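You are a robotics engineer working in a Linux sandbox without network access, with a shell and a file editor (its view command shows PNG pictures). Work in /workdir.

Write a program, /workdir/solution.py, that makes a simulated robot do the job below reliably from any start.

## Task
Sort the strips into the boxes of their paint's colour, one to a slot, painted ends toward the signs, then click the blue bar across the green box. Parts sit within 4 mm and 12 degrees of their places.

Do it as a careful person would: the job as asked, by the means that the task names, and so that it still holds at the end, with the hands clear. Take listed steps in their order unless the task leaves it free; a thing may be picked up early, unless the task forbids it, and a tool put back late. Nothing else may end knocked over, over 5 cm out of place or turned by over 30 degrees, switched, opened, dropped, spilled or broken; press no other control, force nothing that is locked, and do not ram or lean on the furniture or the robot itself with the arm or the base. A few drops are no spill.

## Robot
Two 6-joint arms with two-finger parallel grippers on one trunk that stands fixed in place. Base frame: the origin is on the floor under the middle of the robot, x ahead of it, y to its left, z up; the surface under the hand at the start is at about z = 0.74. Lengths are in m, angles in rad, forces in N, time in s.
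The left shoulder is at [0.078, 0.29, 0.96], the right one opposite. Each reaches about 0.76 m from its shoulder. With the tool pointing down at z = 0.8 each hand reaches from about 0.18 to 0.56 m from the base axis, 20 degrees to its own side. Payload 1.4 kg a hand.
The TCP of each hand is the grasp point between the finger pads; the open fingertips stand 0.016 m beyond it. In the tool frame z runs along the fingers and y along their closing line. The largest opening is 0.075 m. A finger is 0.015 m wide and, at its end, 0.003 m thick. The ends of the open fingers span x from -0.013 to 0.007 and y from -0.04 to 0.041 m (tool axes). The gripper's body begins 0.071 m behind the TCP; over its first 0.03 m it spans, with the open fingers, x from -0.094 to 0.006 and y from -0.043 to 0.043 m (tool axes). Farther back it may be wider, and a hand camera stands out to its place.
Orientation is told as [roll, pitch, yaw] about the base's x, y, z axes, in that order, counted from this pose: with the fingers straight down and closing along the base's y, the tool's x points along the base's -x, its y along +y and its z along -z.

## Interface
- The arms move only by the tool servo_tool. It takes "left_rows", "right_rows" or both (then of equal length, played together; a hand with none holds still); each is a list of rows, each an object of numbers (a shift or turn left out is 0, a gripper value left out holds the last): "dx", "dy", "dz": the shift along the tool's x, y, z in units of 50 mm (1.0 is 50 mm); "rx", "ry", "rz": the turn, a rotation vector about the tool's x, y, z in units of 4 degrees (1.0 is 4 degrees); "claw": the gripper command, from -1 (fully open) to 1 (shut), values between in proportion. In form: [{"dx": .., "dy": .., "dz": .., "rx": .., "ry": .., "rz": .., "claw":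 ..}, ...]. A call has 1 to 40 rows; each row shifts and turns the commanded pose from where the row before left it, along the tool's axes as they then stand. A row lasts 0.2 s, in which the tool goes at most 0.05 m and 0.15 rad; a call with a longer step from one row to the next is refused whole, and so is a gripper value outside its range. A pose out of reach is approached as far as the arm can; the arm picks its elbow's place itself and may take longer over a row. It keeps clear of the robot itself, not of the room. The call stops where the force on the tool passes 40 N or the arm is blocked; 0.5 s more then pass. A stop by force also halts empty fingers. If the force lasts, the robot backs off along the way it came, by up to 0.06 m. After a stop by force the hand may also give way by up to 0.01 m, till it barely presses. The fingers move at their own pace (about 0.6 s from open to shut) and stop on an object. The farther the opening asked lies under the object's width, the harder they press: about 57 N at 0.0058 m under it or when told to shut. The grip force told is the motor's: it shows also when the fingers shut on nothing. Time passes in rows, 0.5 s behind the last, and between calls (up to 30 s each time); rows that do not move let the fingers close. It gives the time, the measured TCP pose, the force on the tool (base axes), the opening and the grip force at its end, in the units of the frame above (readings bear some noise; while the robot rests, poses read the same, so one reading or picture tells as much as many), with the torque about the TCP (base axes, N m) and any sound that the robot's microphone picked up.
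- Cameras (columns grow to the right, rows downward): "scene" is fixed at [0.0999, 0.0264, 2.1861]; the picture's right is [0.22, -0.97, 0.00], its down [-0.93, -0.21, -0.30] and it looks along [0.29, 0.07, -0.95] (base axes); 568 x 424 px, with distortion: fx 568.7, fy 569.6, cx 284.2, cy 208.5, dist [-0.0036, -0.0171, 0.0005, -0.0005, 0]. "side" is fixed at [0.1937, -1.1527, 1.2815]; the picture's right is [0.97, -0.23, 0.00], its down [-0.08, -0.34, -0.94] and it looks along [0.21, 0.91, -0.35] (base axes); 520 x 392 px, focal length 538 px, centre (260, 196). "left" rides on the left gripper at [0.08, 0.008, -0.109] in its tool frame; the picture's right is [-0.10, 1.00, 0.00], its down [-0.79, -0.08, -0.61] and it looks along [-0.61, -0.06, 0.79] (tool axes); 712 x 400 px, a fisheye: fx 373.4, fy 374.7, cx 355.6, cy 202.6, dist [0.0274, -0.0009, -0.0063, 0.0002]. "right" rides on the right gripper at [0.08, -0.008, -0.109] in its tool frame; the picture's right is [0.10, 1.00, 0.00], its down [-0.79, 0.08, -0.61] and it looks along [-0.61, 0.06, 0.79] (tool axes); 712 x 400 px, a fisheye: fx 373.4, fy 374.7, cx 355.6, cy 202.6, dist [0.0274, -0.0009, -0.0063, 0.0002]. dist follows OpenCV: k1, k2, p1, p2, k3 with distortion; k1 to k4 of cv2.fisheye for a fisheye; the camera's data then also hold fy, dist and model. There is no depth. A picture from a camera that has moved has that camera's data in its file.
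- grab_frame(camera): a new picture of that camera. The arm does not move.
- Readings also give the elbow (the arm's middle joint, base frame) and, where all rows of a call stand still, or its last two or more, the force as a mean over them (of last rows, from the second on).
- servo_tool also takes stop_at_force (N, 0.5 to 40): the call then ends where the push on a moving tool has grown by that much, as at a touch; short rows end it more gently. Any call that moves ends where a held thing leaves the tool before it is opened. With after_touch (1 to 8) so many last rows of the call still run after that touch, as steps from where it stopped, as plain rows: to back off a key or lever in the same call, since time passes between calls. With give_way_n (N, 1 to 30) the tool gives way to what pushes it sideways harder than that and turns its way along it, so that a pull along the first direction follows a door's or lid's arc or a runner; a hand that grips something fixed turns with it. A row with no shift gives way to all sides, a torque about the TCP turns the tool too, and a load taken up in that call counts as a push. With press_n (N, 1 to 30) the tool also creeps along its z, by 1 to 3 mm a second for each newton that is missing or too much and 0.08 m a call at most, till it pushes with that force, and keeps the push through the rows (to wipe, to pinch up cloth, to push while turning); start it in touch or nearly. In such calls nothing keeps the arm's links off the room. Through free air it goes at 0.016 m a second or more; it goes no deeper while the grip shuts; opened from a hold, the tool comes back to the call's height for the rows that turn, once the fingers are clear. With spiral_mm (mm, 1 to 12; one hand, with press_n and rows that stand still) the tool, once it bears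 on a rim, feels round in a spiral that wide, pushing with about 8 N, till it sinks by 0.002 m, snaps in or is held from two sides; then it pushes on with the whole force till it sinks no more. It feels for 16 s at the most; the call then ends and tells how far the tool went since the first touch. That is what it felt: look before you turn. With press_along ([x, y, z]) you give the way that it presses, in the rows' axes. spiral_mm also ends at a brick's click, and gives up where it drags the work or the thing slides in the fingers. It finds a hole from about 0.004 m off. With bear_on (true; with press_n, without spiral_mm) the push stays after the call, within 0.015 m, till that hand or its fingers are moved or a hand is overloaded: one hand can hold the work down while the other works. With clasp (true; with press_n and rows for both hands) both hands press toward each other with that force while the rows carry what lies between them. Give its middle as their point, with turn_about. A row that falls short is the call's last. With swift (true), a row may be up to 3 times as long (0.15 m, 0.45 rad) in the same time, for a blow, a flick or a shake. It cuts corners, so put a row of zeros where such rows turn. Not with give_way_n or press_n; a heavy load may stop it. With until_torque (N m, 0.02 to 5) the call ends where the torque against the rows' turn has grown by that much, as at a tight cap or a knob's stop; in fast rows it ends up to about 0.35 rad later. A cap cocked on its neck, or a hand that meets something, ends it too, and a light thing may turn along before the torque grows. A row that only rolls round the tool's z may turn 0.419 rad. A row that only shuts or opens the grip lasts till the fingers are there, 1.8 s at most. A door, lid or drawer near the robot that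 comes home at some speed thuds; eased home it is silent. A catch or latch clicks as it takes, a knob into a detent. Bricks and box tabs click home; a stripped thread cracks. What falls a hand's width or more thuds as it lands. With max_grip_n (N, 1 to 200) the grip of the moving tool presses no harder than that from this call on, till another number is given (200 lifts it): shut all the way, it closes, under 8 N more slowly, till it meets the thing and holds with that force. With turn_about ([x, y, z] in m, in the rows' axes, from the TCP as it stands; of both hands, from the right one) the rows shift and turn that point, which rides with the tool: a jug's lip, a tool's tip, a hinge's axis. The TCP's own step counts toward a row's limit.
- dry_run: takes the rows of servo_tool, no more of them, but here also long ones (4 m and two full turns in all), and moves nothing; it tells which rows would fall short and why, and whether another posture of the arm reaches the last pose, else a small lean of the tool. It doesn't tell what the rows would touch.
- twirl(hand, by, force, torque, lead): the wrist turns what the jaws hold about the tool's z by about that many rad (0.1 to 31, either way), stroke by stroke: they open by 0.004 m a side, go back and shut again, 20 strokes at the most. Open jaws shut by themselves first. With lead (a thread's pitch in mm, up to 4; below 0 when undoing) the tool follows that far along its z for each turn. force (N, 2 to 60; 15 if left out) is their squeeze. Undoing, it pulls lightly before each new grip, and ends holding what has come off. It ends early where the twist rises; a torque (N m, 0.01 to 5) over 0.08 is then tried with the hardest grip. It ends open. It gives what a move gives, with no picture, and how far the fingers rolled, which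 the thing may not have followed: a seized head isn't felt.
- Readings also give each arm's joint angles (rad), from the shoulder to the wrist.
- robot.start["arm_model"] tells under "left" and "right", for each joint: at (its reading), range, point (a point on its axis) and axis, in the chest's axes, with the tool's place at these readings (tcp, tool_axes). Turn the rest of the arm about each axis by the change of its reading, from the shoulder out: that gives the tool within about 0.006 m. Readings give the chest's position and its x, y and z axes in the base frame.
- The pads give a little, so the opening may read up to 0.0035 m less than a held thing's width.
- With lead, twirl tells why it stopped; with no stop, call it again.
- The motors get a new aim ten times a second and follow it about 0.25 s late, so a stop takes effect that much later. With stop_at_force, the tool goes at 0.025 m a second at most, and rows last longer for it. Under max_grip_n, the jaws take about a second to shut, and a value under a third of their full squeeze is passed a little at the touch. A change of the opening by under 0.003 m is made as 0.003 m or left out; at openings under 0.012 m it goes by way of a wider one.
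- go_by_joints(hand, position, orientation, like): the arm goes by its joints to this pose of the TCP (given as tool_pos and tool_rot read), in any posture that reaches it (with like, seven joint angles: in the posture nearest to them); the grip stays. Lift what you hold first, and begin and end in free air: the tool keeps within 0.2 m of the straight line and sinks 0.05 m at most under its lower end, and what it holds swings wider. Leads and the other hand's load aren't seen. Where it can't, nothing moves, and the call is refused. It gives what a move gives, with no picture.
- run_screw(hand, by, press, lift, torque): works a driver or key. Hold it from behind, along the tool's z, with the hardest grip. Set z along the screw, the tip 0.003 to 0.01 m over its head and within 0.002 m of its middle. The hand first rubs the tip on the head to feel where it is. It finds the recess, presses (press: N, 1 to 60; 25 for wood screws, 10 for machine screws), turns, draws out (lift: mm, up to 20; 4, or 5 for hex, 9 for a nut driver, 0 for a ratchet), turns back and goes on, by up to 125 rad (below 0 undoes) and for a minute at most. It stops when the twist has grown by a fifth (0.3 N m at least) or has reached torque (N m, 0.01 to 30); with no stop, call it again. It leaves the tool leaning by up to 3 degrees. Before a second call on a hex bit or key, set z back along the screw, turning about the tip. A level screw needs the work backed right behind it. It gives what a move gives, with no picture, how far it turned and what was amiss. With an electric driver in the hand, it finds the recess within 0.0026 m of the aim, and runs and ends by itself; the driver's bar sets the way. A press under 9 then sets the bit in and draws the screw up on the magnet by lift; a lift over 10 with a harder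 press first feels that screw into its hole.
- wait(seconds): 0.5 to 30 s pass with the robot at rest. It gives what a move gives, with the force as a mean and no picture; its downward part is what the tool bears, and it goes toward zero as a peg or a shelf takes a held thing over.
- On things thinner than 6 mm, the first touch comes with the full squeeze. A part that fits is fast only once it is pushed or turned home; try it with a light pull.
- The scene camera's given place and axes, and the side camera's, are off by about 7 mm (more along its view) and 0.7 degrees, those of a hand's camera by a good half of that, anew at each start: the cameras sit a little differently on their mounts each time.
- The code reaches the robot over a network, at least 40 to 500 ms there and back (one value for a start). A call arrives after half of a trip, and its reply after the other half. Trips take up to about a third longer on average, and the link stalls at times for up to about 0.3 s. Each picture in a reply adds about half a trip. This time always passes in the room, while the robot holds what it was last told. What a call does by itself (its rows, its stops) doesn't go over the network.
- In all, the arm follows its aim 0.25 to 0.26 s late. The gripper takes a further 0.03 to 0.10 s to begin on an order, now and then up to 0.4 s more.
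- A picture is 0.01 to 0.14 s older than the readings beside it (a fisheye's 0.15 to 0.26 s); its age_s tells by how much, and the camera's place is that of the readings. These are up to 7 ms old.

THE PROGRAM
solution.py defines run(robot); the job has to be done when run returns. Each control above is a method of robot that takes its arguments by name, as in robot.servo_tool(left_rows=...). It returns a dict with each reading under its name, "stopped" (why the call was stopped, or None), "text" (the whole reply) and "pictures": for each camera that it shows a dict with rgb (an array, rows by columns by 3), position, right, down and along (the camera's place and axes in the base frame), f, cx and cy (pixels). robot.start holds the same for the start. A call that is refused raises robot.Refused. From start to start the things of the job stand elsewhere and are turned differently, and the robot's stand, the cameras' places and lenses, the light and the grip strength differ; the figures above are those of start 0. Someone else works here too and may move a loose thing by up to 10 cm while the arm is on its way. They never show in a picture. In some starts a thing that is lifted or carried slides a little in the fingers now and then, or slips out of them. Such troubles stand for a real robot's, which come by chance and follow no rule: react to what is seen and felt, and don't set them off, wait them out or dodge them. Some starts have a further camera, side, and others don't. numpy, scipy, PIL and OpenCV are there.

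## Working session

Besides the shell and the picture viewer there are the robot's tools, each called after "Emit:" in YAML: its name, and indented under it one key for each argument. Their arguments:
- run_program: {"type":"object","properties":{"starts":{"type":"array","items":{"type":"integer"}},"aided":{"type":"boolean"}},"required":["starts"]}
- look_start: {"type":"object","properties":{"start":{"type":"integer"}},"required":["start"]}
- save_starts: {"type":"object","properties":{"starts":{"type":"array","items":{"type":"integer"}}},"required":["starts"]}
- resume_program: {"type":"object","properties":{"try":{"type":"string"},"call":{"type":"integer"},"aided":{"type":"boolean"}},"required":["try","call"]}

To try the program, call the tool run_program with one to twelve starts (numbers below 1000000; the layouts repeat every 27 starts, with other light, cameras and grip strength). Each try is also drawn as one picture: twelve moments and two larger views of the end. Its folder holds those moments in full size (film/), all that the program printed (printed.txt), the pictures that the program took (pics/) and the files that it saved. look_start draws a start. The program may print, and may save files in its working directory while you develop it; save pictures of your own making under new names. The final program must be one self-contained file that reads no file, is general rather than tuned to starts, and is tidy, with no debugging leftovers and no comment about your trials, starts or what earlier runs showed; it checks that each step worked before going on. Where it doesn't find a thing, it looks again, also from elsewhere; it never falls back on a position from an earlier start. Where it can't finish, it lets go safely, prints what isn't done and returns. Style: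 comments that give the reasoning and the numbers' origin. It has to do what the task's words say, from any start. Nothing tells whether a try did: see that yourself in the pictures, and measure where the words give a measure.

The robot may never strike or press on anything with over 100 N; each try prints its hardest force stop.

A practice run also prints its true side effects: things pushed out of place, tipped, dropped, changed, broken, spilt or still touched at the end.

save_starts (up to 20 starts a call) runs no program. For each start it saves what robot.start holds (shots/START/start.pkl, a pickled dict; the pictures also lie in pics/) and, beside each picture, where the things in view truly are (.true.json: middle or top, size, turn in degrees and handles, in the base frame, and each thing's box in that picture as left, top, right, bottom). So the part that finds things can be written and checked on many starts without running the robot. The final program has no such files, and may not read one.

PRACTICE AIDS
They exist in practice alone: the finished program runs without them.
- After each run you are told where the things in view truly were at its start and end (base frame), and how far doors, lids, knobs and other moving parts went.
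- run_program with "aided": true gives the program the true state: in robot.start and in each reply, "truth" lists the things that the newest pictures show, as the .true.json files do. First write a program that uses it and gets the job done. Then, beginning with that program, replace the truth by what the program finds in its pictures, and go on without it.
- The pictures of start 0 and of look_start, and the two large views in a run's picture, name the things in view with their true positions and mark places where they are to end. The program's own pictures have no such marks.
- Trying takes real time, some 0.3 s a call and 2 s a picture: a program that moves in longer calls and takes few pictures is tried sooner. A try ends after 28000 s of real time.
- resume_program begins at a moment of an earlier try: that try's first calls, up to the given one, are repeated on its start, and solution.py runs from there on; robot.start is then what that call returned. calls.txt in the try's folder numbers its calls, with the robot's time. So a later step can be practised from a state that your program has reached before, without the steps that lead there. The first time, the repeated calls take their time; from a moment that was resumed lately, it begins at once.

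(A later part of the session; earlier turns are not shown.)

View /workdir/v/bars.png

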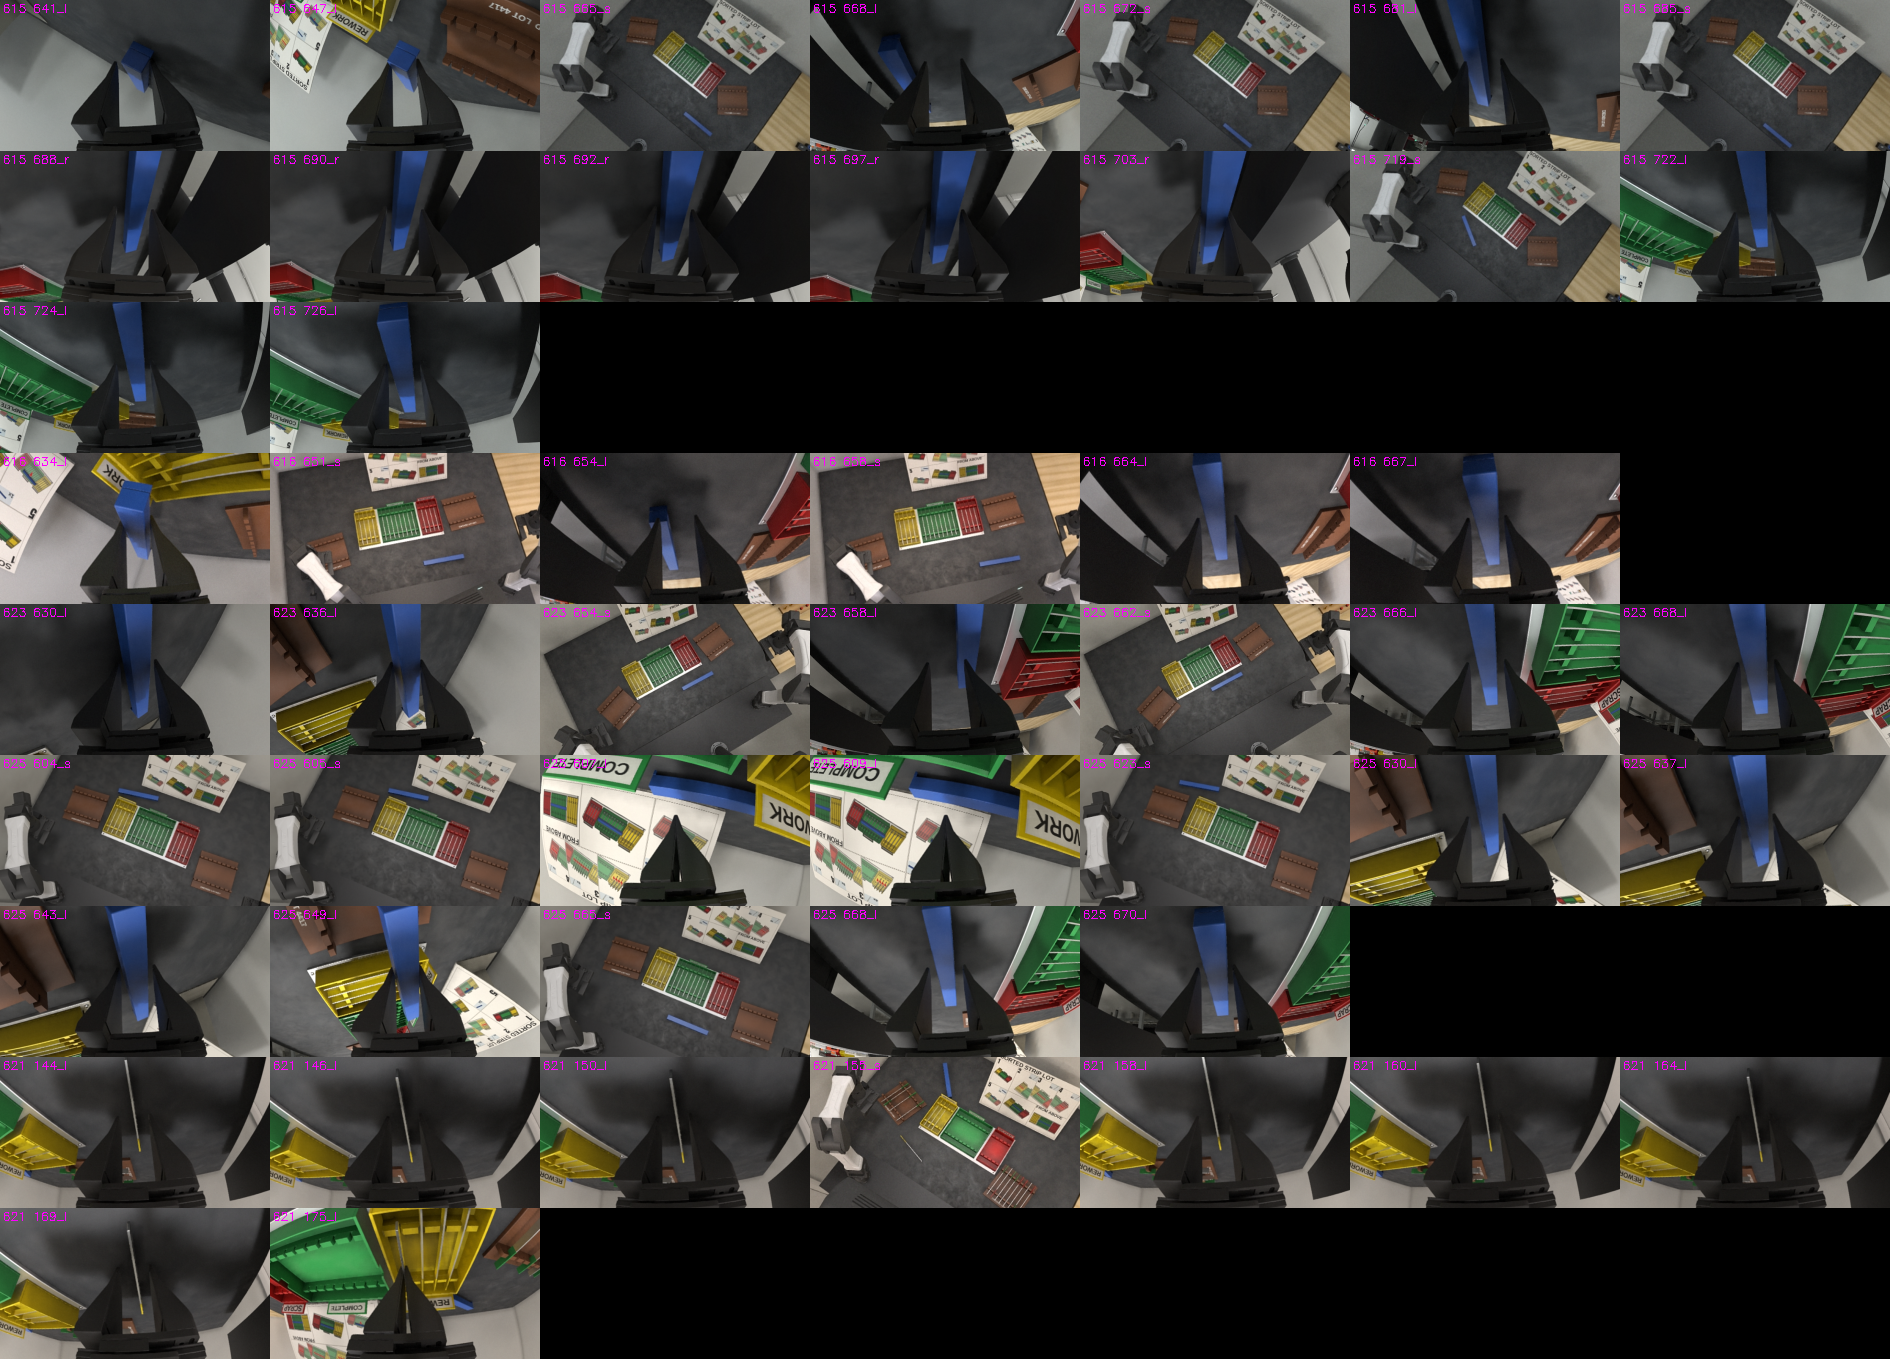

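```bash
cd /workdir && cmp solution.py runs/064_start626/solution.py && cmp solution.py runs/063_start603/solution.py && echo identical && python3 -m py_compile solution.py && grep -nE "^(import|from) " solution.py && (grep -nE "open\(|imread|imwrite|pickle|truth" solution.py || echo "no file or truth access")
```

```text
identical
16:from contextlib import suppress
17:from copy import copy
18:from itertools import product
20:import cv2
21:import numpy as np
22:from scipy.ndimage import gaussian_filter1d
23:from scipy.optimize import least_squares
24:from scipy.spatial.transform import Rotation
no file or truth access
```

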